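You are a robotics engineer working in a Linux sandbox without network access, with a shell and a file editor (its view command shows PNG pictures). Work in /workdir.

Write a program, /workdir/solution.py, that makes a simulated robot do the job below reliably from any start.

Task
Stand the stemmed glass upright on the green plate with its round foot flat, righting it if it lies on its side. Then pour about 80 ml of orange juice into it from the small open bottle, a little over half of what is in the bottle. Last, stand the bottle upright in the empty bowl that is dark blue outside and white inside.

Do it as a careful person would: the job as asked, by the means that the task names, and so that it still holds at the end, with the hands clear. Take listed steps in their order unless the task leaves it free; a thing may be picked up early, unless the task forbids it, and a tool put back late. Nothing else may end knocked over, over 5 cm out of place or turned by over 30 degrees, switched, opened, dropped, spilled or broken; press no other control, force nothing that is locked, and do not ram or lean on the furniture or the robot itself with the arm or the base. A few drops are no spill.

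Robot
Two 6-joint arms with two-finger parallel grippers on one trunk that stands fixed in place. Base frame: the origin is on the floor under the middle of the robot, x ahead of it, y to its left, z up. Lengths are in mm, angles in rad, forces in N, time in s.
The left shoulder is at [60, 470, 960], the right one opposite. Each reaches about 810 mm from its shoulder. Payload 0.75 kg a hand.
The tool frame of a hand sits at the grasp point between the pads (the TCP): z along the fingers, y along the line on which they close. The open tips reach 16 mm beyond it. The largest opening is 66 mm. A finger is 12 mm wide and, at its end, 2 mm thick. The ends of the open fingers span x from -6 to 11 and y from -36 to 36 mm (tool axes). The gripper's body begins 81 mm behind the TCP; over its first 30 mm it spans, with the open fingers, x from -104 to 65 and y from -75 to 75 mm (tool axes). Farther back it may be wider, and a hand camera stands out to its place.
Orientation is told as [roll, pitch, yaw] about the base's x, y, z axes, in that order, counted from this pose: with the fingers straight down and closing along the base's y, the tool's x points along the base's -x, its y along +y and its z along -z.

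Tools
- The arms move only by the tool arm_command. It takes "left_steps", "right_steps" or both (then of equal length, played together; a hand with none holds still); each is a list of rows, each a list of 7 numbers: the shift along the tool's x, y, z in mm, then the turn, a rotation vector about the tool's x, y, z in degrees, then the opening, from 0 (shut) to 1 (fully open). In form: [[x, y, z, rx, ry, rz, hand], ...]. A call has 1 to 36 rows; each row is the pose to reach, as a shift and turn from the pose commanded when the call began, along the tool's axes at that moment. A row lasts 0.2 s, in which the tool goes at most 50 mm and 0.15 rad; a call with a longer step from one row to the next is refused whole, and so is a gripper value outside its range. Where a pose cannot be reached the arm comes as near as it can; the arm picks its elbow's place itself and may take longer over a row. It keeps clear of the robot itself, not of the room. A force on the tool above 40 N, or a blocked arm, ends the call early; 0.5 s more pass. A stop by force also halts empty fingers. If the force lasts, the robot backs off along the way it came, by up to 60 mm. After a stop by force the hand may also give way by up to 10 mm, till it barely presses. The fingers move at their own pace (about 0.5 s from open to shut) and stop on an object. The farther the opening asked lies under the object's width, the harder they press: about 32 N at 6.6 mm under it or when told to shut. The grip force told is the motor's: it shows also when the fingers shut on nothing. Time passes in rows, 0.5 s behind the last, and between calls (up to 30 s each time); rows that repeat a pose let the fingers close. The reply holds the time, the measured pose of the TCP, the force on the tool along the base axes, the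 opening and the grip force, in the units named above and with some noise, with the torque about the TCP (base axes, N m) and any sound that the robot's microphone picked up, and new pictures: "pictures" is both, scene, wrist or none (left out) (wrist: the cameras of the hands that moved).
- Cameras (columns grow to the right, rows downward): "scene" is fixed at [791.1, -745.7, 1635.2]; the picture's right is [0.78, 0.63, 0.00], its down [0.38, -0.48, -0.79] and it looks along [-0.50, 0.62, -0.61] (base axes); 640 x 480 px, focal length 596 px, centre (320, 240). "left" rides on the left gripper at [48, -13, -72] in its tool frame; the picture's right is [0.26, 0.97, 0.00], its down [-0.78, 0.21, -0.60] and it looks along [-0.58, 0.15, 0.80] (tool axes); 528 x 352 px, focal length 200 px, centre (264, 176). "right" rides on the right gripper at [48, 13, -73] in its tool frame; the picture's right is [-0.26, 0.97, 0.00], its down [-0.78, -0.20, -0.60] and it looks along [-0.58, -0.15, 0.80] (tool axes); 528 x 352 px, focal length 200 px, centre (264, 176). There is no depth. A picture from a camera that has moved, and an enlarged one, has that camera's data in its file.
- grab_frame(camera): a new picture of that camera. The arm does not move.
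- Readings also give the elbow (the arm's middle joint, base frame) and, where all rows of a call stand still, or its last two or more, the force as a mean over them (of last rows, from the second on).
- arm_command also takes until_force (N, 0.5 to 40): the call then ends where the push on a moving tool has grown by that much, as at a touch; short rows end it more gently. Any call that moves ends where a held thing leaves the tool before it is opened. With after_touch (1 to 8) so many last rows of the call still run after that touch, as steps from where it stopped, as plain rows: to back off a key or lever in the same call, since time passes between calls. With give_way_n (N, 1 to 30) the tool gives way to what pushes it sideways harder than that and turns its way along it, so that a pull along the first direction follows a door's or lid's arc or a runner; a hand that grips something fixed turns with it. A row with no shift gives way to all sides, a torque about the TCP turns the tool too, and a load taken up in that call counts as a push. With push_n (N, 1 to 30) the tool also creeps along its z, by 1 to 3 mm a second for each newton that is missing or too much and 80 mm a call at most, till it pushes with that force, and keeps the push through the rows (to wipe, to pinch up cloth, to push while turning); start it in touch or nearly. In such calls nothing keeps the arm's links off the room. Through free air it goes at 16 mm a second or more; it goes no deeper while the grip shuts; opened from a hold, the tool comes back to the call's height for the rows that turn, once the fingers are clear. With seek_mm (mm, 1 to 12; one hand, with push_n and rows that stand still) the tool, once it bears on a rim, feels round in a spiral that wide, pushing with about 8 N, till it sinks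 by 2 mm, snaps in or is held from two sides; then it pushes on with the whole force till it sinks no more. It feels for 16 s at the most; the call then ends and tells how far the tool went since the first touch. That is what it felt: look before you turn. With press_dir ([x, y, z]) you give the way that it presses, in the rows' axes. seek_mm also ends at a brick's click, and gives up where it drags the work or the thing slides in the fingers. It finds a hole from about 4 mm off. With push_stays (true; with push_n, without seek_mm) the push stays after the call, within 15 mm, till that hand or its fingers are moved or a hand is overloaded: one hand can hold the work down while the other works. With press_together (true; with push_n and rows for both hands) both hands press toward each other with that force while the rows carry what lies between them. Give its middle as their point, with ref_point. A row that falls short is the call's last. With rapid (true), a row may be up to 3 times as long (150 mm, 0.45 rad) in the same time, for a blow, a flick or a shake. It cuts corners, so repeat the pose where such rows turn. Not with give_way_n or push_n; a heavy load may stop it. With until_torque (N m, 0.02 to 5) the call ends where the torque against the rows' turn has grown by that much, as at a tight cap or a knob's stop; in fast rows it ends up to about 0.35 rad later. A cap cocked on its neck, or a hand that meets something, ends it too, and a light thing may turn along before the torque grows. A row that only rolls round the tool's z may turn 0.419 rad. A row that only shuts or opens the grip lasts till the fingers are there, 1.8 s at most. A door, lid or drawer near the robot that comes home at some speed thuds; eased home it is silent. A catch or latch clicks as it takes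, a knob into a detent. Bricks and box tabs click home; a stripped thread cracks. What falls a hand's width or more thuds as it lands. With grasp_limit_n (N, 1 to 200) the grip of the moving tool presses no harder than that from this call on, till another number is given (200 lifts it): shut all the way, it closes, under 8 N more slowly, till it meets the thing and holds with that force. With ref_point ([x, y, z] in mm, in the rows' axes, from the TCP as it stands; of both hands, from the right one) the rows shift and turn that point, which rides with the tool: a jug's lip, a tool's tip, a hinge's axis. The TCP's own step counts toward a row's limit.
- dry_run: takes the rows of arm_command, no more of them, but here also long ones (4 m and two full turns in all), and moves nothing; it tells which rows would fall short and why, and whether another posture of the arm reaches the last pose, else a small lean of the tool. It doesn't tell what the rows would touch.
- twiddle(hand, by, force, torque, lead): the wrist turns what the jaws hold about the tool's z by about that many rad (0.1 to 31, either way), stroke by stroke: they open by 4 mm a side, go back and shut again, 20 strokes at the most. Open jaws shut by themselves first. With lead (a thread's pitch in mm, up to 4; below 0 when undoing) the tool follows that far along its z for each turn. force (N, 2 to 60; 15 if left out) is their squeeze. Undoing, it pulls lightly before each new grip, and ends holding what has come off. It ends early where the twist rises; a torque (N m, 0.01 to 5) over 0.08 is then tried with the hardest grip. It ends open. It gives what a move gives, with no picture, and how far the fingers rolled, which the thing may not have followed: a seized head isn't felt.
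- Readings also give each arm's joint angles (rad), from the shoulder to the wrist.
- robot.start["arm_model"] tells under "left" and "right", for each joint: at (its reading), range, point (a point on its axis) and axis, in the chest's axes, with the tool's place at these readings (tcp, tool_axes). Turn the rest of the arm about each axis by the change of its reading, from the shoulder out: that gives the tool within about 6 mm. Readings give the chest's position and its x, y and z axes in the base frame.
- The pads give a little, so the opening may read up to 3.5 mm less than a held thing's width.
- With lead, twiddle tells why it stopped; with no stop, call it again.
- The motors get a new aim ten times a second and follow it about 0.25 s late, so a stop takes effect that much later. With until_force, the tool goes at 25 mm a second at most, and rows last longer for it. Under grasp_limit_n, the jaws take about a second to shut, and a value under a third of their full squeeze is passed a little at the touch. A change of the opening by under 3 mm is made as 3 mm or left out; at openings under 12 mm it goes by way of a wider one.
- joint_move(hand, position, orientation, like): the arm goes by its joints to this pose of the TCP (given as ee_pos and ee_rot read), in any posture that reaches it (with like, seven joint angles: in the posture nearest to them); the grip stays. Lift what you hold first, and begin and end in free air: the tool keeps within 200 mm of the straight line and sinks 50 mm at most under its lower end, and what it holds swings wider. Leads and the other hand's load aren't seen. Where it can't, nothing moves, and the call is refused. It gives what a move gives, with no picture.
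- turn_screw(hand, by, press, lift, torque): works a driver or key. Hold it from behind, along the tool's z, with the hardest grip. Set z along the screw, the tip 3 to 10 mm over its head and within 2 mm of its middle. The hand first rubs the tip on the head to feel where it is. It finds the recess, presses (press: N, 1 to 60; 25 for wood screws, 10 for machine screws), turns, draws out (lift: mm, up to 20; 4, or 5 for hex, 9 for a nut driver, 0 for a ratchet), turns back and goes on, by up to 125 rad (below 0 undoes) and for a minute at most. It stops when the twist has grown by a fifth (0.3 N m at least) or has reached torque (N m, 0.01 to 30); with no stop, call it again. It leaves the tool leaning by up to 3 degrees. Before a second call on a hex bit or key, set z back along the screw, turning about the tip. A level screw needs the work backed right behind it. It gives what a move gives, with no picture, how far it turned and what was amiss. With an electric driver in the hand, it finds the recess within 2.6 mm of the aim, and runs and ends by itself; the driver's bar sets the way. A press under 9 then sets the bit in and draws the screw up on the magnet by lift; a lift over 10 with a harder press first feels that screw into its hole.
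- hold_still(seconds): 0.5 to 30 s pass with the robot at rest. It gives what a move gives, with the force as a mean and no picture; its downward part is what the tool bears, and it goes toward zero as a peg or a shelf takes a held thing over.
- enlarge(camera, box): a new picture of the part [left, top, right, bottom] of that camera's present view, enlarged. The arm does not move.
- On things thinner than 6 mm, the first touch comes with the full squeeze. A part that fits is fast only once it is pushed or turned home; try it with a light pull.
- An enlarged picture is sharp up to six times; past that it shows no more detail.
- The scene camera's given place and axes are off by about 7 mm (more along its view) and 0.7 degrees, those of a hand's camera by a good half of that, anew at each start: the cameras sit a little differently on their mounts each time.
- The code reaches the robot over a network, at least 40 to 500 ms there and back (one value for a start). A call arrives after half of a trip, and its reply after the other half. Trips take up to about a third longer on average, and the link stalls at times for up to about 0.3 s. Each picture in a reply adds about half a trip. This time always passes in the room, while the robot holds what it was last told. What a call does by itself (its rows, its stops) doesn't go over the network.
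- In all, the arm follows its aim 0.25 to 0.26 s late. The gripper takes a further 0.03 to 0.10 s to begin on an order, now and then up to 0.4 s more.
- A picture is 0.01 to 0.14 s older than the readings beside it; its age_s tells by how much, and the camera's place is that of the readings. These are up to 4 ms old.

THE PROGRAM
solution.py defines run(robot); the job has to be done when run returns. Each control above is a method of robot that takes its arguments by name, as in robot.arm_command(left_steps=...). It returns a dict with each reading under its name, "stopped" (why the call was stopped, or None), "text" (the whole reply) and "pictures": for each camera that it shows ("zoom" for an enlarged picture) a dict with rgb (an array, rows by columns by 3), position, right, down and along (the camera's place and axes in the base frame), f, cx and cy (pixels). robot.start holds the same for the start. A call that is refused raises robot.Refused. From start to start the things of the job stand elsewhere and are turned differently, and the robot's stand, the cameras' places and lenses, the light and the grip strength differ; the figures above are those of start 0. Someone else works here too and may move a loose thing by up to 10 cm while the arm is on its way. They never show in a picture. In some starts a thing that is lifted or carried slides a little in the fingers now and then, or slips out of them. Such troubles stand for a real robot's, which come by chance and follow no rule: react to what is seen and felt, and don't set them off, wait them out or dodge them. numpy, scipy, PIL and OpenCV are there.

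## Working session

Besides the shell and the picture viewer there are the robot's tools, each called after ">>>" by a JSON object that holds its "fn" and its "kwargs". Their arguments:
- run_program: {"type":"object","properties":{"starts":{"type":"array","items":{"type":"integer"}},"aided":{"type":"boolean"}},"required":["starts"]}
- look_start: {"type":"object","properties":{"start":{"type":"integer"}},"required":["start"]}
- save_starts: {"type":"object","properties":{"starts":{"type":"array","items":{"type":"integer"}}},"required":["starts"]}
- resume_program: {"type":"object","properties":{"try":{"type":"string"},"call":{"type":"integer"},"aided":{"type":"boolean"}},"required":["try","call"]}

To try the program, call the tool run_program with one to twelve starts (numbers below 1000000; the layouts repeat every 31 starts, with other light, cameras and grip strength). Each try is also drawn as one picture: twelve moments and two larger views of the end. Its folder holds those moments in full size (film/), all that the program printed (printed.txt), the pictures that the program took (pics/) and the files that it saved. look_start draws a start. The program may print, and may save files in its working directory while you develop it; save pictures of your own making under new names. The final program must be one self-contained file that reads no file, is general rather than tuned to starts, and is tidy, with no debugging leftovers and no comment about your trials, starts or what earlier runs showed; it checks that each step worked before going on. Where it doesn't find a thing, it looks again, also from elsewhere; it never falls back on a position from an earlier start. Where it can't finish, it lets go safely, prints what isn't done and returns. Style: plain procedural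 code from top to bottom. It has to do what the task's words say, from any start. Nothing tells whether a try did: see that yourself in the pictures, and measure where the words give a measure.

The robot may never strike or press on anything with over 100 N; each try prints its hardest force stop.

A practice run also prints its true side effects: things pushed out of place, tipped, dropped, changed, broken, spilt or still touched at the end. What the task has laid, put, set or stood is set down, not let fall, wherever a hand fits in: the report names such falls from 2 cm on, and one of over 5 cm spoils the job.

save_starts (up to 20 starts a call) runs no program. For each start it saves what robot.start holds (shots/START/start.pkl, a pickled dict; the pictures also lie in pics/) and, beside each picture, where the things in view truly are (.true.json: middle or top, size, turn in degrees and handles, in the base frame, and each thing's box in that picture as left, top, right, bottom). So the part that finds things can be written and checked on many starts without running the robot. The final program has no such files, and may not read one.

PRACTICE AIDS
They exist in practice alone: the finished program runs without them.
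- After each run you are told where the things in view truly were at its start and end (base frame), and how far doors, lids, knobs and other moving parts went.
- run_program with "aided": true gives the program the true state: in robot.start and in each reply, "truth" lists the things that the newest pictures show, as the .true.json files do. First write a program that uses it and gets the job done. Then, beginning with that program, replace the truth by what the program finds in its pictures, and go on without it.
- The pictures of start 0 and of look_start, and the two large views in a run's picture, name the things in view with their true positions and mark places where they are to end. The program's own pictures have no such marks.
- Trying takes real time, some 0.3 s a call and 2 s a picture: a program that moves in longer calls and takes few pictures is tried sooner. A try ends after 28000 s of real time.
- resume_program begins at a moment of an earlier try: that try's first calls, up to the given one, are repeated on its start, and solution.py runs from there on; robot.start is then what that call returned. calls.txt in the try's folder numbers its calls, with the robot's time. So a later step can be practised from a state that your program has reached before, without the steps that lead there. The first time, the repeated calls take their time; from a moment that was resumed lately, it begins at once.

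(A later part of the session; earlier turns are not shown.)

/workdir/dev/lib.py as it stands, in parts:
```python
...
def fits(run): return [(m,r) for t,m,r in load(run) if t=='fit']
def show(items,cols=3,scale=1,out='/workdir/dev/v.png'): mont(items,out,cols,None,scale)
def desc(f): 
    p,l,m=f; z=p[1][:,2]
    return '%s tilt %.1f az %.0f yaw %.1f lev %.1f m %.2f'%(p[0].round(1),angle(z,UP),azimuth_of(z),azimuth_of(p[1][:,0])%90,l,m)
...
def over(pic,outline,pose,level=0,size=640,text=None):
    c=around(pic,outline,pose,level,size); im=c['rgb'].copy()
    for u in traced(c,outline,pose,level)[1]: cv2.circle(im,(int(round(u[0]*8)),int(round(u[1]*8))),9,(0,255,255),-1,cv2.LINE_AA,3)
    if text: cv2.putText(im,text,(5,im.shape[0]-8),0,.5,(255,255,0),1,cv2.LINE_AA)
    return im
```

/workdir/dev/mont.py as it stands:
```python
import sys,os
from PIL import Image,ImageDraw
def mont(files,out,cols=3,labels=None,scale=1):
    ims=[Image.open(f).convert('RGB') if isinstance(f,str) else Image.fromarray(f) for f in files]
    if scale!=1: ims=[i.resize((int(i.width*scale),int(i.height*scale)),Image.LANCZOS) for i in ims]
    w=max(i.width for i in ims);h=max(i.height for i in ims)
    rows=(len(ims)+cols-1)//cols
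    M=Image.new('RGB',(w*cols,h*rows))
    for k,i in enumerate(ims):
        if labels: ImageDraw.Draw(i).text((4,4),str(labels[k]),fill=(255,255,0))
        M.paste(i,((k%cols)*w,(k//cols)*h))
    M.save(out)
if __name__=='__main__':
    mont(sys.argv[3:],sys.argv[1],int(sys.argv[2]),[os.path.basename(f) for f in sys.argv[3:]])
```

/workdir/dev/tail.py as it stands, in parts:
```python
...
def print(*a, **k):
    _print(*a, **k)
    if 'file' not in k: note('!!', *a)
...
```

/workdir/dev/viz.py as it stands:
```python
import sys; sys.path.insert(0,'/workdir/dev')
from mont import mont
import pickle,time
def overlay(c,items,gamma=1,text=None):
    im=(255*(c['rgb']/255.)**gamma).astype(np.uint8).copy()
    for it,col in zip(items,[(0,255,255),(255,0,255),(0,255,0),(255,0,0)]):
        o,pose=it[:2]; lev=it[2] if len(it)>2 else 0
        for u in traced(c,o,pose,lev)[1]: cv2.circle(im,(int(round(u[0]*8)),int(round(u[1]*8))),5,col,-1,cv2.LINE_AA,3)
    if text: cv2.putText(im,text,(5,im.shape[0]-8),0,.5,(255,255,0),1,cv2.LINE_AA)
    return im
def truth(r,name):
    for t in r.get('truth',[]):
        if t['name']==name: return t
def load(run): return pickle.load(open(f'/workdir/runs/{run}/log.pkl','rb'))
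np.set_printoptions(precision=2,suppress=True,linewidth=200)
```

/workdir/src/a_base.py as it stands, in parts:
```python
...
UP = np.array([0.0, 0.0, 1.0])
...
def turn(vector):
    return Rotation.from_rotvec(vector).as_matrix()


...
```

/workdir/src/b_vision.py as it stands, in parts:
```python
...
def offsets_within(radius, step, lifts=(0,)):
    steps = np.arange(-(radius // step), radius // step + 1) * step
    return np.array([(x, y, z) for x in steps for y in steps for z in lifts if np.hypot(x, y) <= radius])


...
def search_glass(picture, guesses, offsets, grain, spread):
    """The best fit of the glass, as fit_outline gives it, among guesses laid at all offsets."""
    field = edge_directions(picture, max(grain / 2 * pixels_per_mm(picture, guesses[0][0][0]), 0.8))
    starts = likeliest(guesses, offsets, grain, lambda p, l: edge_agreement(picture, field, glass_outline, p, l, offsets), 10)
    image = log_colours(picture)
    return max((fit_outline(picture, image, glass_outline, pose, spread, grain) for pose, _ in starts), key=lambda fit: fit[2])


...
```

```bash
cd /workdir; cut -c1-250 runs/013_start2/dbg.txt | grep -v "settle<\|withdraw\|touch_down" | head -135 | tail -125
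```

```text
   v6 pick_glass<stand_glass search glass [ 510.4 -452.2  928.5] tilt 79.5 az 89 yaw 85.9 level 0.0 match 0.53 (0.2s)
#14 17.2 set_grip<grasp r at [ 511.1 -396.   936.1] err [-0.9 -0.3 -2.8] [-0.   0.4 -0.1] F [8. 3. 9.] w 5.0 31.3 q4,5 -0.13 1.34  
#15 20.1 lift<pick_glass r at [ 513.8 -395.7 1064.5] err [  1.8   0.  -14.4] [-0.2  1.7 -0.3] F [-12.  -4. -10.] w 4.7 30.7 q4,5 -0.13 1.79  
#16 24.4 stand_glass r at [ 556.2 -183.7 1067.6] err [  0.1  -1.5 -10.4] [-0.7  1.4  0.2] F [-13. -10.  -6.] w 4.7 30.9 q4,5 0.00 1.55  
#17 27.1 stand_glass r at [ 559.1 -181.5 1018.7] err [  3.    0.7 -29.3] [-1.5  3.  -0. ] F [16.  8. -4.] w 4.7 31.0 q4,5 -0.03 -0.14  
   v7 stand_in<stand_glass dish plate [ 556.5 -182.5  899.6] tilt 0.1 az -148 yaw 90.0 level 0.0 match 0.00 (0.4s)
   v8 stand_in<stand_glass search glass [ 547.3 -170.2  958.9] tilt 4.3 az 94 yaw 29.5 level 0.0 match 0.45 (0.3s)
   v9 stand_in<stand_glass dish plate [ 556.2 -182.3  900.2] tilt 0.1 az -47 yaw 90.0 level 0.0 match 0.00 (0.5s)
   v10 stand_in<stand_glass search glass [ 552.7 -178.1  930.4] tilt 1.2 az 1 yaw 26.0 level 0.0 match 0.53 (0.3s)
   v11 glass_on_plate<stand_glass dish plate [ 556.1 -182.2  900.3] tilt 0.1 az 10 yaw 0.0 level 0.0 match 0.00 (0.4s)
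   v12 glass_on_plate<stand_glass search glass [ 563.2 -189.2  903.4] tilt 1.1 az 45 yaw 89.9 level 0.0 match 0.45 (0.3s)
#36 50.8 rest<stand_glass l at [ 232.5  296.3 1166.8] err [ 2.5 -3.7 -3.2] [ 0.4  0.5 -0.4] F [ 4. -7.  8.] w 66.0 0.0 q4,5 0.00 1.42  
   v13 seek_bottle<pick_bottle search bottle [461.4 285.4 905.6] tilt 2.4 az -76 yaw 40.6 level 69.8 match 0.77 (0.8s)
#39 53.6 pick_bottle<serve_juice l at [ 417.4  326.6 1114. ] err [-3.9  0.7 -6.5] [0.5 1.3 0. ] F [-13.   3.  -8.] w 66.0 0.0 q4,5 0.26 1.28  
   v14 pick_bottle<serve_juice search bottle [463.6 265.1 896.9] tilt 2.1 az 26 yaw 45.0 level 70.3 match 0.80 (1.0s)
#41 56.9 close_on_bottle<pick_bottle l at [ 433.4  302.3 1040.3] err [ 0.   0.1 -0.1] [0.4 0.2 0.1] F [2. 0. 8.] w 66.0 0.0 q4,5 0.44 0.84  
   v15 close_on_bottle<pick_bottle search bottle [466.  263.3 897.5] tilt 2.8 az 11 yaw 41.7 level 70.3 match 0.70 (0.5s)
#43 59.2 close_on_bottle<pick_bottle l at [ 449.1  286.9 1005.1] err [-5.2  3.3 -6. ] [0.5 1.1 0.2] F [-14.   3.  -2.] w 66.0 0.1 q4,5 0.50 0.79  
   v16 close_on_bottle<pick_bottle search bottle [466.6 262.2 898.4] tilt 2.5 az 8 yaw 42.5 level 70.0 match 0.62 (0.4s)
#47 64.5 set_grip<grasp l at [470.7 263.1 979.5] err [-4.1  2.8 -4.6] [ 0.4  0.8 -0.2] F [-12.   3.   1.] w 47.7 31.3 q4,5 0.52 0.67  
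#48 67.8 lift<pick_bottle l at [ 477.7  259.4 1126.2] err [  2.9  -0.9 -17.9] [ 0.9  2.2 -0.3] F [ -6.   2. -11.] w 47.7 30.9 q4,5 0.34 1.16  
#49 71.5 hand_over<serve_juice l at [ 329.3  102.5 1122.1] err [-1.3  1.6 -9. ] [ 0.9  0.8 -0.3] F [ -6.  14. -12.] w 47.7 30.8 q4,5 -0.25 1.03  
#50 73.5 hand_over<serve_juice r at [ 245.6    0.2 1074.4] err [-0.3 -1.5 -6.7] [-0.8  0.4  0.5] F [  0. -12.   1.] w 66.0 0.0 q4,5 0.78 -0.72  
   v17 hand_over<serve_juice search bottle [ 356.5   58.9 1016. ] tilt 1.7 az 101 yaw 56.8 level 70.2 match 0.52 (0.5s)
#52 76.2 close_on_bottle<hand_over r at [ 311.4   -7.  1052.4] err [-1.1 -0.2 -4.1] [-0.5  0.3  0.2] F [-5. -7.  1.] w 66.0 0.0 q4,5 0.22 -0.61  
   v18 close_on_bottle<hand_over search bottle [ 351.9   92.3 1043.8] tilt 1.7 az -31 yaw 52.6 level 70.4 match 0.59 (0.5s)
#56 81.0 close_on_bottle<hand_over r at [ 328.6   55.2 1073.9] err [ 1.2 -3.2 -7.5] [-0.6  0.4 -0.1] F [ -5. -13.  -1.] w 66.0 0.1 q4,5 0.55 -0.54  
   v19 close_on_bottle<hand_over search bottle [ 347.   102.2 1048.1] tilt 2.8 az -77 yaw 60.5 level 70.3 match 0.73 (0.4s)
#61 87.6 set_grip<grasp r at [ 351.1   99.3 1083.8] err [ 2.3 -3.  -9.6] [-0.8  0.4 -0.4] F [ -7. -12.  -0.] w 50.2 30.9 q4,5 0.15 -0.46  
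!! While pouring the juice: the fingers did not close on the bottle as they should.
#66 97.3 recover l at [ 331.3   98.9 1121.2] err [ 0.7 -2.  -9.9] [1.1 1.1 0. ] F [ 5. -8.  6.] w 47.7 31.0 q4,5 -0.26 1.01  
#67 98.4 hand_over<serve_juice l at [ 329.8  101.9 1120.4] err [ -0.8   1.  -10.7] [1.1 0.9 0.1] F [ -7.  11. -12.] w 47.7 31.1 q4,5 -0.25 1.03  
#68 100.5 hand_over<serve_juice r at [ 246.4   -1.3 1072.4] err [-0.7 -1.9 -6.8] [-0.9  0.5  0.5] F [ -1. -11.   1.] w 66.0 0.0 q4,5 0.76 -0.72  
   v20 hand_over<serve_juice search bottle [ 357.9   66.9 1014.8] tilt 3.3 az 45 yaw 47.6 level 70.3 match 0.54 (0.5s)
#70 103.1 close_on_bottle<hand_over r at [ 302.9    6.7 1050.8] err [-2.7 -2.9 -7.3] [-0.9  0.4  0.2] F [ -5. -10.  -0.] w 66.0 0.0 q4,5 0.74 -0.64  
   v21 close_on_bottle<hand_over search bottle [ 348.4   96.7 1038.7] tilt 2.9 az -45 yaw 49.2 level 70.5 match 0.61 (0.5s)
#73 106.6 close_on_bottle<hand_over r at [ 319.9   61.3 1067.8] err [-2.5 -2.2 -8.1] [-1.   0.4  0.1] F [ -5. -13.   1.] w 66.0 0.1 q4,5 0.71 -0.60  
   v22 close_on_bottle<hand_over search bottle [ 357.1  106.8 1048.1] tilt 4.3 az -87 yaw 53.2 level 70.3 match 0.81 (0.4s)
#77 112.3 set_grip<grasp r at [ 357.8  105.5 1082.6] err [ -1.6  -0.1 -10.7] [-1.   0.5  0.3] F [-4. -6.  4.] w 44.3 31.0 q4,5 0.49 -0.52  
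   v23 measure_held<measure_held search bottle [ 368.7  106.5 1047.2] tilt 4.3 az -72 yaw 52.7 level 74.2 match 0.49 (0.4s)
   POURED 0.0 level 70.3 full (np.float64(72.99999999999977), np.float64(70.26362385838573)) held [-5.3  9.8 32.9] [0.6 0.7 0.7]
#82 123.3 sight_glass<pour r at [ 486.4  -93.3 1188.1] err [  7.1   6.  -31.9] [-2.3  2.5  0. ] F [ 4.  2. -8.] w 44.3 31.5 q4,5 -0.05 -0.09  
#83 125.0 watch<sight_glass l at [ 348.6   80.3 1187.2] err [-0.2  2.4 -7.8] [1.1 0.8 0.2] F [-10.  13. -12.] w 65.7 0.0 q4,5 0.00 1.33  
   v24 glass_on_plate<sight_glass dish plate [ 556.5 -179.9  890.8] tilt 2.3 az 8 yaw 89.9 level 0.0 match 0.00 (0.4s)
   v25 glass_on_plate<sight_glass search glass [ 563.8 -187.4  904. ] tilt 1.0 az 72 yaw 90.0 level 0.0 match 0.48 (0.3s)
   v26 sight_glass<pour search bottle [ 461.9 -100.2 1152.8] tilt 10.7 az 90 yaw 44.1 level 70.1 match 0.65 (0.4s)
#87 129.7 pour<serve_juice r at [ 525.1  -98.7 1094.2] err [ 0.4  1.3 -7. ] [-0.8  1.   0.3] F [2. 2. 5.] w 44.3 31.3 q4,5 -0.01 -0.42  
   v27 pour<serve_juice dish plate [ 556.5 -180.   899.8] tilt 0.0 az 13 yaw 90.0 level 0.0 match 0.00 (0.4s)
#92 137.6 tip<pour r at [ 524.6  -98.9 1097.7] err [  1.3   3.2 -23.1] [-1.5  2.1  0.4] F [-2.  1. -6.] w 44.3 31.0 q4,5 -0.01 -0.45  
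#93 145.4 tip<pour r at [ 524.9  -98.8 1099.3] err [  1.6   3.3 -21.5] [-1.7  1.8  0.3] F [-1.  1. -4.] w 44.3 30.7 q4,5 -0.01 -0.45  
   TIPPED v28 read 76.7 az -52 {'name': 'juice bottle', 'centre': [504.0, -101.0, 1111.0], 'size': [49.0, 48.0, 128.0], 'yaw': -65.0, 'tilt': 72, 'foot_top_z': [1065.0, 1156.0]} [550.0, -182.0, 983.0]
#96 154.1 tip<pour r at [ 526.  -100.5 1100.3] err [  2.7   1.6 -20.5] [-1.4  1.7 -0.1] F [ 8.  4. -3.] w 44.3 30.5 q4,5 0.01 -0.45  
   v29 measure_held<measure_held search bottle [ 536.8 -105.  1078.8] tilt 1.7 az -169 yaw 37.9 level 66.8 match 0.51 (0.4s)
   POURED 21.9 level 59.0 full (np.float64(72.99999999999977), np.float64(70.26362385838573)) held [-5.2  9.9 21.8] [ 0.5 -0.5  0.1]
#98 156.0 pour<serve_juice r at [ 518.5  -92.3 1090.9] err [  0.5  -1.2 -10.3] [-0.8  1.1 -0.2] F [-6. -7. -1.] w 44.3 30.9 q4,5 0.00 -0.40  
   v30 pour<serve_juice dish plate [ 556.5 -179.8  900.4] tilt 0.1 az 133 yaw 90.0 level 0.0 match 0.00 (0.4s)
#103 164.4 tip<pour r at [ 518.9  -90.  1100.3] err [  2.5   1.7 -22.9] [-1.7  1.8  0.1] F [-2.  0. -6.] w 44.3 30.9 q4,5 -0.01 -0.41  
#104 172.2 tip<pour r at [ 518.9  -89.8 1101.4] err [  2.5   1.9 -21.8] [-1.6  1.9  0.1] F [ 3.  0. -2.] w 44.3 30.7 q4,5 -0.01 -0.41  
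#105 174.5 tip<pour r at [ 519.   -90.  1101.7] err [  2.6   1.7 -21.5] [-1.7  1.8  0. ] F [ 5.  6. -0.] w 44.3 31.0 q4,5 -0.00 -0.41  
   TIPPED v31 read 84.1 az -53 {'name': 'juice bottle', 'centre': [499.0, -93.0, 1110.0], 'size': [49.0, 48.0, 128.0], 'yaw': -80.0, 'tilt': 80, 'foot_top_z': [1072.0, 1147.0]} [550.0, -182.0, 983.0]
#108 183.6 tip<pour r at [ 518.5  -89.7 1102.7] err [  2.1   2.  -20.5] [-1.4  1.9  0.1] F [ 2.  2. -4.] w 44.3 31.0 q4,5 -0.01 -0.41  
   v32 measure_held<measure_held search bottle [ 528.   -94.4 1088.4] tilt 1.7 az 50 yaw 38.9 level 61.3 match 0.52 (0.4s)
   POURED 30.5 level 54.6 full (np.float64(72.99999999999977), np.float64(70.26362385838573)) held [-4.9  9.6 14.2] [ 0.9  1.6 -0.8]
#110 185.5 pour<serve_juice r at [ 517.   -87.2 1094.4] err [ 3.2 -2.1 -6.8] [-0.7  0.3 -0.1] F [-1.  1.  3.] w 44.3 31.5 q4,5 -0.01 -0.46  
   v33 pour<serve_juice dish plate [ 557. -181.  894.] tilt 2.5 az -41 yaw 0.0 level 0.0 match 0.00 (0.4s)
#115 193.8 tip<pour r at [ 513.5  -83.7 1096.6] err [  2.9   2.7 -26.5] [-1.9  2.  -0. ] F [ 4.  3. -5.] w 44.3 31.3 q4,5 -0.00 -0.46  
#116 201.7 tip<pour r at [ 513.3  -83.5 1098.1] err [  2.7   2.9 -25. ] [-1.7  2.1  0.2] F [ 8.  6. -5.] w 44.3 30.7 q4,5 -0.01 -0.46  
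#117 206.1 tip<pour r at [ 513.7  -84.2 1099.6] err [  3.1   2.2 -23.5] [-1.7  1.8 -0. ] F [-1.  0. -6.] w 44.3 30.8 q4,5 -0.00 -0.46  
   TIPPED v34 read 90.4 az -50 {'name': 'juice bottle', 'centre': [493.0, -87.0, 1106.0], 'size': [49.0, 48.0, 128.0], 'yaw': -104.0, 'tilt': 87, 'foot_top_z': [1076.0, 1135.0]} [550.0, -182.0, 983.0]
#120 215.7 tip<pour r at [ 514.   -84.3 1100.9] err [  3.4   2.1 -22.2] [-1.7  2.  -0.2] F [ 0. -1. -6.] w 44.3 30.5 q4,5 0.01 -0.46  
   v35 measure_held<measure_held search bottle [ 526.6  -86.3 1089.1] tilt 0.3 az -52 yaw 40.3 level 33.7 match 0.58 (0.4s)
   POURED 75.9 level 31.2 full (np.float64(72.99999999999977), np.float64(70.26362385838573)) held [-8.3  9.7 11.7] [-0.1  1.5 -0.7]
#122 217.6 pour<serve_juice r at [ 511.6  -84.3 1095.5] err [ 2.1  0.8 -5.7] [-0.4  0.6 -0.1] F [ 3. -0.  2.] w 44.3 30.1 q4,5 -0.00 -0.46  
   v36 pour<serve_juice dish plate [ 556.6 -179.5  904.9] tilt 2.1 az 149 yaw 0.0 level 0.0 match 0.00 (0.1s)
#127 225.9 tip<pour r at [ 510.   -83.9 1096.2] err [  2.8   4.2 -29.5] [-2.1  2.4  0.1] F [ 3.  4. -8.] w 44.3 30.1 q4,5 -0.00 -0.46  
#128 233.8 tip<pour r at [ 510.9  -85.6 1099.5] err [  3.7   2.5 -26.2] [-2.1  2.  -0.2] F [ 3.  1. -4.] w 44.3 30.7 q4,5 0.01 -0.46  
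#129 235.3 tip<pour r at [ 510.8  -85.5 1100.3] err [  3.6   2.6 -25.4] [-2.1  1.7 -0.2] F [ 4.  3. -4.] w 44.3 30.3 q4,5 0.01 -0.46  
   TIPPED v37 read 90.5 az -50 {'name': 'juice bottle', 'centre': [490.0, -89.0, 1106.0], 'size': [49.0, 48.0, 128.0], 'yaw': -109.0, 'tilt': 88, 'foot_top_z': [1077.0, 1135.0]} [550.0, -182.0, 983.0]
#132 244.8 tip<pour r at [ 510.   -85.3 1102.2] err [  2.8   2.8 -23.5] [-1.6  1.9  0. ] F [ 2.  1. -6.] w 44.3 30.4 q4,5 0.00 -0.46  
   v38 measure_held<measure_held search bottle [ 523.   -87.3 1089.9] tilt 1.1 az 15 yaw 40.0 level 33.3 match 0.58 (0.4s)
   POURED 76.4 level 30.9 full (np.float64(72.99999999999977), np.float64(70.26362385838573)) held [-8.9 10.  12.1] [ 0.5  2.6 -0.2]
#134 247.1 rest<pour l at [ 232.6  296.5 1167.3] err [ 2.6 -3.5 -2.7] [ 0.6  0.4 -0.3] F [ 6. -6.  8.] w 65.7 0.0 q4,5 0.00 1.42  
#135 249.0 pour<serve_juice r at [ 513.6  -83.4 1142.9] err [  6.4   4.7 -32.8] [-2.2  2.6 -0.3] F [  3.   0. -11.] w 44.3 30.2 q4,5 0.02 -0.31  
   v39 seek_dish<stand_bottle dish bowl [561.   84.1 886.3] tilt 1.3 az -79 yaw 0.0 level 0.0 match 0.00 (0.4s)
#137 254.3 hand_over<stand_bottle r at [ 317.9   98.2 1049.2] err [  1.2  -1.2 -12.9] [-1.3  0.8 -0. ] F [ -2. -12.   2.] w 44.3 30.1 q4,5 0.64 -0.63  
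#138 255.6 hand_over<stand_bottle l at [ 270.3  156.1 1212.5] err [-1.   3.  -6.5] [1.3 0.7 0.1] F [ -5.  10. -10.] w 65.7 0.0 q4,5 -0.24 1.34  
   v40 hand_over<stand_bottle search bottle [333.2  61.5 986.4] tilt 4.0 az -41 yaw 53.2 level 30.9 match 0.42 (0.5s)
#140 258.8 close_on_bottle<hand_over l at [ 301.1   84.4 1126.9] err [-0.3  0.1 -5.7] [ 0.8  0.5 -0. ] F [ -5.  14. -10.] w 65.7 0.1 q4,5 -0.29 1.18  
   v41 close_on_bottle<hand_over search bottle [346.   47.  958.6] tilt 8.5 az -50 yaw 53.9 level 31.0 match 0.35 (0.5s)
#143 262.7 close_on_bottle<hand_over l at [ 340.2   60.1 1085.9] err [ 4.1 10.8 11.7] [-0.4 -0.5  0.9] F [-7. 28.  5.] w 65.7 0.1 q4,5 -0.27 1.15  
!! While standing the bottle in the bowl: the left arm did not get through: stopped in row 3 (left hand): the force on the tool passed its limit at 40 N (the readings are from after the stop) (hand on the other arm); the commanded pose is now the mea
#149 273.7 recover r at [ 332.6   94.1 1089.8] err [ 15.9  -5.3 -40.2] [-0.9  4.7 -1.9] F [  0.   2. -10.] w 44.3 30.2 q4,5 0.78 -0.54  stops so far: 1, the hardest at 40 N
   v42 seek_dish<stand_bottle dish bowl [561.1  83.7 886.8] tilt 1.2 az -81 yaw 0.0 level 0.0 match 0.00 (0.4s)
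#151 276.1 hand_over<stand_bottle r at [ 330.1   92.2 1051.5] err [ 13.4  -7.2 -10.6] [ 1.3  3.6 -1.8] F [1. 1. 5.] w 44.3 30.5 q4,5 0.65 -0.64  stops so far: 1, the hardest at 40 N
#152 277.6 hand_over<stand_bottle l at [ 293.   141.8 1219.7] err [-0.5  1.3 -6. ] [ 0.8  0.5 -0.4] F [ -6.  11. -13.] w 65.7 0.1 q4,5 -0.16 1.42  stops so far: 1, the hardest at 40 N
   v43 hand_over<stand_bottle search bottle [337.8  59.3 987.8] tilt 8.1 az -41 yaw 48.7 level 31.0 match 0.37 (0.5s)
#154 280.9 close_on_bottle<hand_over l at [ 316.9   79.4 1132.2] err [ 0.5  1.2 -4.2] [ 0.5  0.3 -0.1] F [-3.  7. -2.] w 65.7 0.0 q4,5 -0.17 1.26  stops so far: 1, the hardest at 40 N
   v44 close_on_bottle<hand_over search bottle [346.   49.6 975.3] tilt 6.1 az -28 yaw 45.5 level 30.8 match 0.32 (0.5s)
#157 284.4 close_on_bottle<hand_over l at [ 338.    63.5 1091.5] err [-0.3  1.5  1.1] [0.1 0.  0. ] F [ 1. -2.  8.] w 65.4 0.1 q4,5 -0.12 1.05  stops so far: 1, the hardest at 40 N
   v45 close_on_bottle<hand_over search bottle [344.3  52.8 987.9] tilt 6.1 az -46 yaw 49.3 level 30.9 match 0.30 (0.3s)
#164 293.0 set_grip<grasp l at [ 354.9   48.6 1069.2] err [17.7 16.1 18.4] [-0.1 -2.1  1. ] F [-1. 28. 11.] w 12.7 30.8 q4,5 -0.21 1.03  stops so far: 1, the hardest at 40 N
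!! While standing the bottle in the bowl: the fingers did not close on the bottle as they should.
#169 303.3 recover r at [ 331.8   95.7 1089.7] err [ 15.1  -3.7 -40.3] [-1.1  4.8 -1.7] F [ -1.   2. -11.] w 44.3 30.8 q4,5 0.78 -0.53  stops so far: 1, the hardest at 40 N
   v46 seek_dish<stand_bottle dish bowl [561.1  83.7 886.8] tilt 1.3 az -83 yaw 0.0 level 0.0 match 0.00 (0.4s)
#171 305.8 hand_over<stand_bottle r at [ 329.5   93.1 1054.2] err [12.8 -6.3 -7.9] [ 1.3  3.7 -2.1] F [ 2. -0.  6.] w 44.3 30.2 q4,5 0.67 -0.63  stops so far: 1, the hardest at 40 N
#172 307.3 hand_over<stand_bottle l at [ 292.9  142.5 1222.4] err [-0.8  0.8 -6. ] [ 0.7  0.4 -0.1] F [ -5.  11. -14.] w 66.0 0.1 q4,5 -0.15 1.43  stops so far: 1, the hardest at 40 N
   v47 hand_over<stand_bottle search bottle [ 328.2   67.  1011.4] tilt 5.1 az -58 yaw 47.5 level 30.9 match 0.38 (0.4s)
#174 310.1 close_on_bottle<hand_over l at [ 299.3   90.1 1158.6] err [0.5 0.7 0.5] [ 0.2  0.4 -0.1] F [ 0. -0.  8.] w 66.0 0.0 q4,5 -0.21 1.26  stops so far: 1, the hardest at 40 N
   v48 close_on_bottle<hand_over search bottle [ 315.2   76.4 1036.6] tilt 6.8 az -54 yaw 54.8 level 31.1 match 0.37 (0.4s)
#176 312.2 close_on_bottle<hand_over l at [ 302.3   81.9 1145.4] err [ 0.3  1.5 -6.4] [ 0.8  0.5 -0.2] F [ -5.  15. -11.] w 66.0 0.0 q4,5 -0.30 1.33  stops so far: 1, the hardest at 40 N
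   v49 close_on_bottle<hand_over search bottle [ 319.3   75.7 1032.5] tilt 6.4 az -58 yaw 49.3 level 30.9 match 0.37 (0.4s)
#181 319.2 set_grip<grasp l at [ 323.9   67.8 1109.5] err [-1.1 -0.4 -2.5] [0.2 0.4 0.1] F [-3.  2.  2.] w 18.6 30.9 q4,5 -0.24 1.14  stops so far: 1, the hardest at 40 N
!! While standing the bottle in the bowl: the fingers did not close on the bottle as they should.
#186 329.2 recover r at [ 332.7   96.  1089.9] err [ 16.   -3.4 -40.1] [-1.2  4.8 -1.8] F [ 1.  5. -8.] w 44.3 31.0 q4,5 0.79 -0.52  stops so far: 1, the hardest at 40 N
   v50 seek_dish<stand_bottle dish bowl [561.3  82.9 887.7] tilt 1.1 az -82 yaw 0.0 level 0.0 match 0.00 (0.4s)
#188 331.7 hand_over<stand_bottle r at [ 329.9   91.2 1053.7] err [13.2 -8.2 -8.4] [ 1.3  3.9 -1.8] F [2. 3. 6.] w 44.3 30.3 q4,5 0.66 -0.63  stops so far: 1, the hardest at 40 N
#189 333.3 hand_over<stand_bottle l at [ 294.   140.2 1222.5] err [-0.3  0.5 -5.5] [ 0.7  0.6 -0.2] F [ -5.  12. -14.] w 65.4 0.0 q4,5 -0.15 1.44  stops so far: 1, the hardest at 40 N
   v51 hand_over<stand_bottle search bottle [338.4  56.8 990.4] tilt 4.0 az -81 yaw 49.7 level 30.8 match 0.36 (0.4s)
#191 336.4 close_on_bottle<hand_over l at [ 302.3   79.5 1135.2] err [-0.2  0.8 -0.5] [-0.   0.2  0.2] F [ 1. -0.  7.] w 65.4 0.0 q4,5 -0.29 1.17  stops so far: 1, the hardest at 40 N
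   v52 close_on_bottle<hand_over search bottle [ 328.4   73.  1014. ] tilt 2.3 az -87 yaw 59.1 level 30.9 match 0.41 (0.4s)
#193 338.7 close_on_bottle<hand_over l at [ 306.2   81.8 1125.1] err [-0.2  0.2 -2.4] [ 0.2  0.4 -0.2] F [ 1. -2.  6.] w 65.4 0.1 q4,5 -0.41 1.17  stops so far: 1, the hardest at 40 N
   v53 close_on_bottle<hand_over search bottle [ 336.1   66.8 1001.1] tilt 1.3 az -50 yaw 60.5 level 30.9 match 0.42 (0.3s)
!! While standing the bottle in the bowl: the left arm did not get through: stopped in row 3 (left hand): the force on the tool passed its limit at 40 N (the readings are from after the stop) (hand on the other arm); the commanded pose is now the mea
#202 354.3 recover r at [ 353.8   83.7 1070.4] err [ 37.1 -15.7 -59.6] [-0.2  9.4 -4.2] F [-2.  1. -9.] w 44.3 30.4 q4,5 0.73 -0.57  stops so far: 2, the hardest at 40 N
   v54 seek_dish<stand_bottle dish bowl [561.2  83.6 886.9] tilt 1.2 az -84 yaw 0.0 level 0.0 match 0.00 (0.4s)
```

```bash
cd /workdir; python - <<'E'
import sys; sys.path.insert(0,'dev')
from mont import mont
fs=[f'runs/013_start2/v{i:03d}.jpg' for i in (16,17,18,19,22,23,26,29,35,40,41,49)]+[f'runs/013_start4/v{i:03d}.jpg' for i in (16,17,18,19,20,23)]+['runs/013_start3/v003.jpg','runs/013_start1/v037.jpg']
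mont(fs,'dev/v.png',4)
E
```

```text
(no output)
```

View /workdir/dev/v.png

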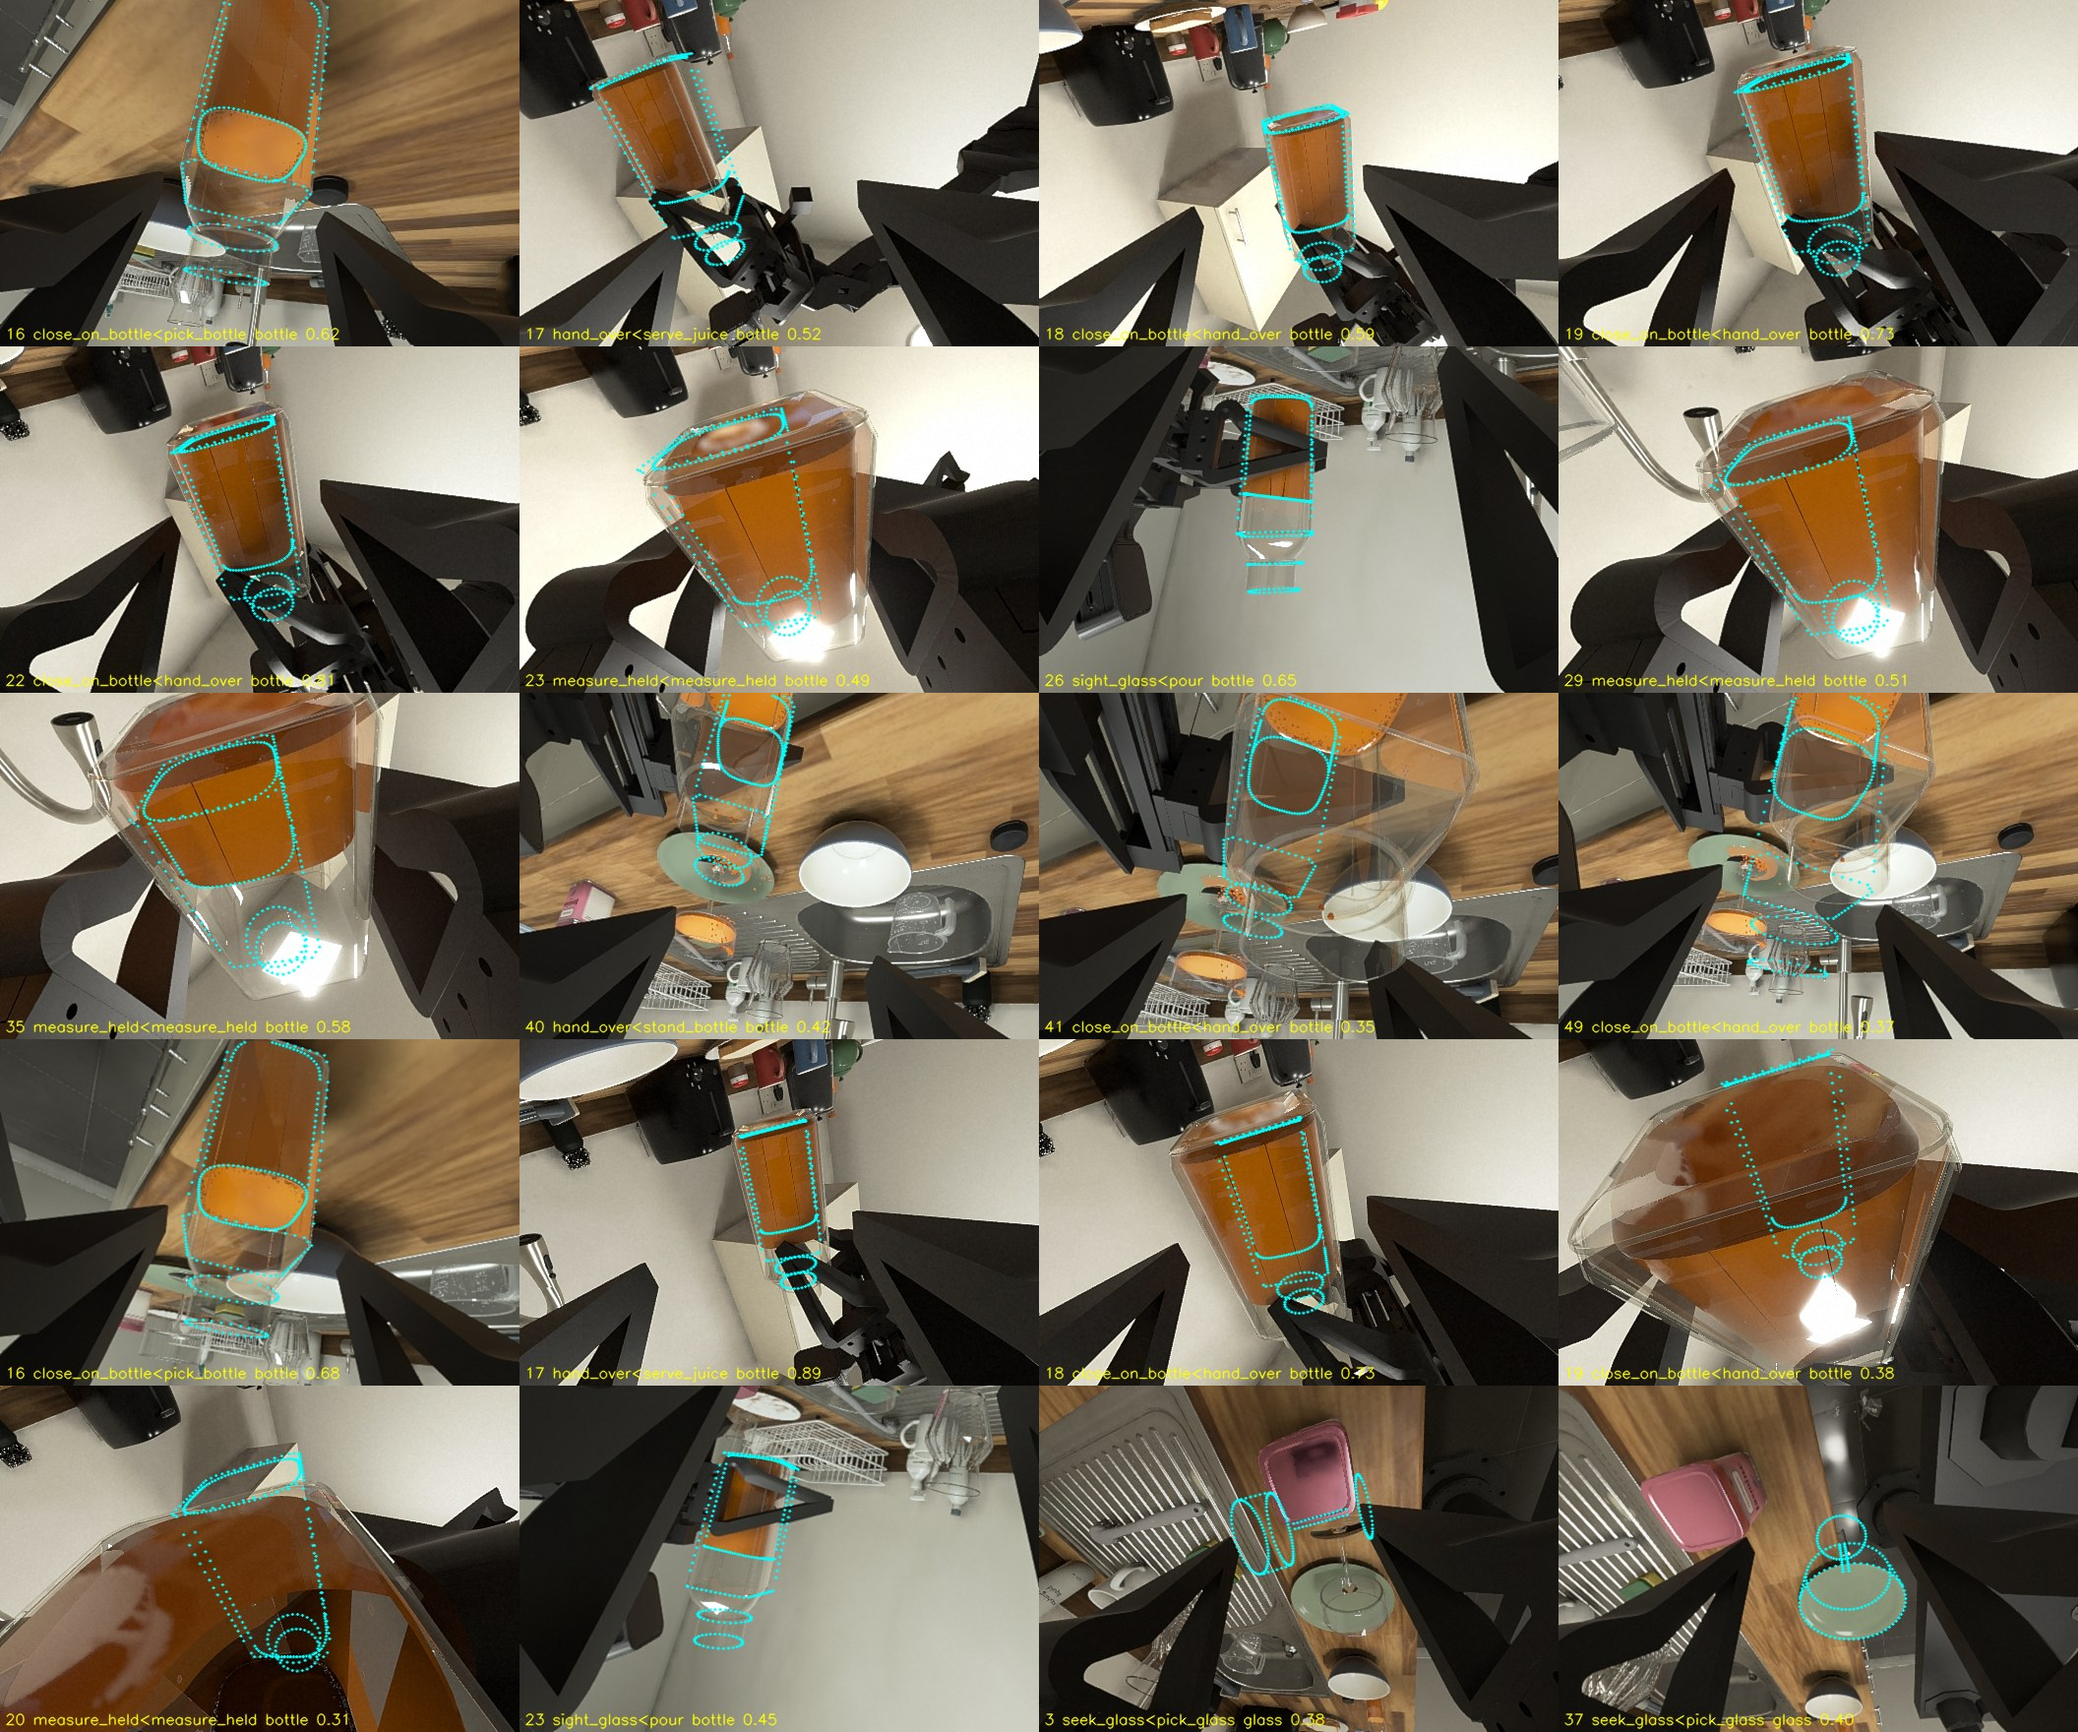

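```bash
cd /workdir; cat > dev/t.py <<'E'
exec(open('/workdir/dev/lib.py').read())
import os,collections
for d in sorted(glob.glob('runs/*')):
    if not os.path.exists(d+'/log.pkl'): continue
    try: L=load(os.path.basename(d))
    except Exception as e: print(d,e); continue
    c=collections.Counter((m['who'].split('<')[0],m['outline'][:5]) for t,m,r in L if t=='fit' and 'who' in m)
    print(d,len(L),sum('pictures' in r and len(r['pictures']) for t,m,r in L if isinstance(r,dict)),dict(c) if c else [t for t,m,r in L if isinstance(r,dict) and r.get('pictures')])
F={m['v']:(m,r) for m,r in fits('013_start1')}
ims=[]
for v in (8,10,12,14,24,26):
    m,r=F[v]; p=m['picture']; g=m['args'][0][0][0]
    guesses=[((g[0]+g[1][:,2]*57-turn(np.radians([a,b,0]))@UP*57,turn(np.radians([a,b,0]))),0) for a in (-12,-6,0,6,12) for b in (-12,-6,0,6,12)]
    off=offsets_within(50,3,range(-48,49,3))
    f=search_glass(p,guesses,off,3,(20,20,20,5,5,5,1))
    print(v,desc((g,0,0)),'->',desc(f),m['truth']['coupe glass'])
    ims.append(over(p,glass_outline,f[0],0,520))
show(ims,3)
E
python dev/t.py
```

```text
Traceback (most recent call last):
  File "/workdir/dev/t.py", line 7, in <module>
    c=collections.Counter((m['who'].split('<')[0],m['outline'][:5]) for t,m,r in L if t=='fit' and 'who' in m)
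  File "/workdir/dev/t.py", line 7, in <genexpr>
    c=collections.Counter((m['who'].split('<')[0],m['outline'][:5]) for t,m,r in L if t=='fit' and 'who' in m)
                                                                        ^^^^^
ValueError: not enough values to unpack (expected 3, got 2)
```

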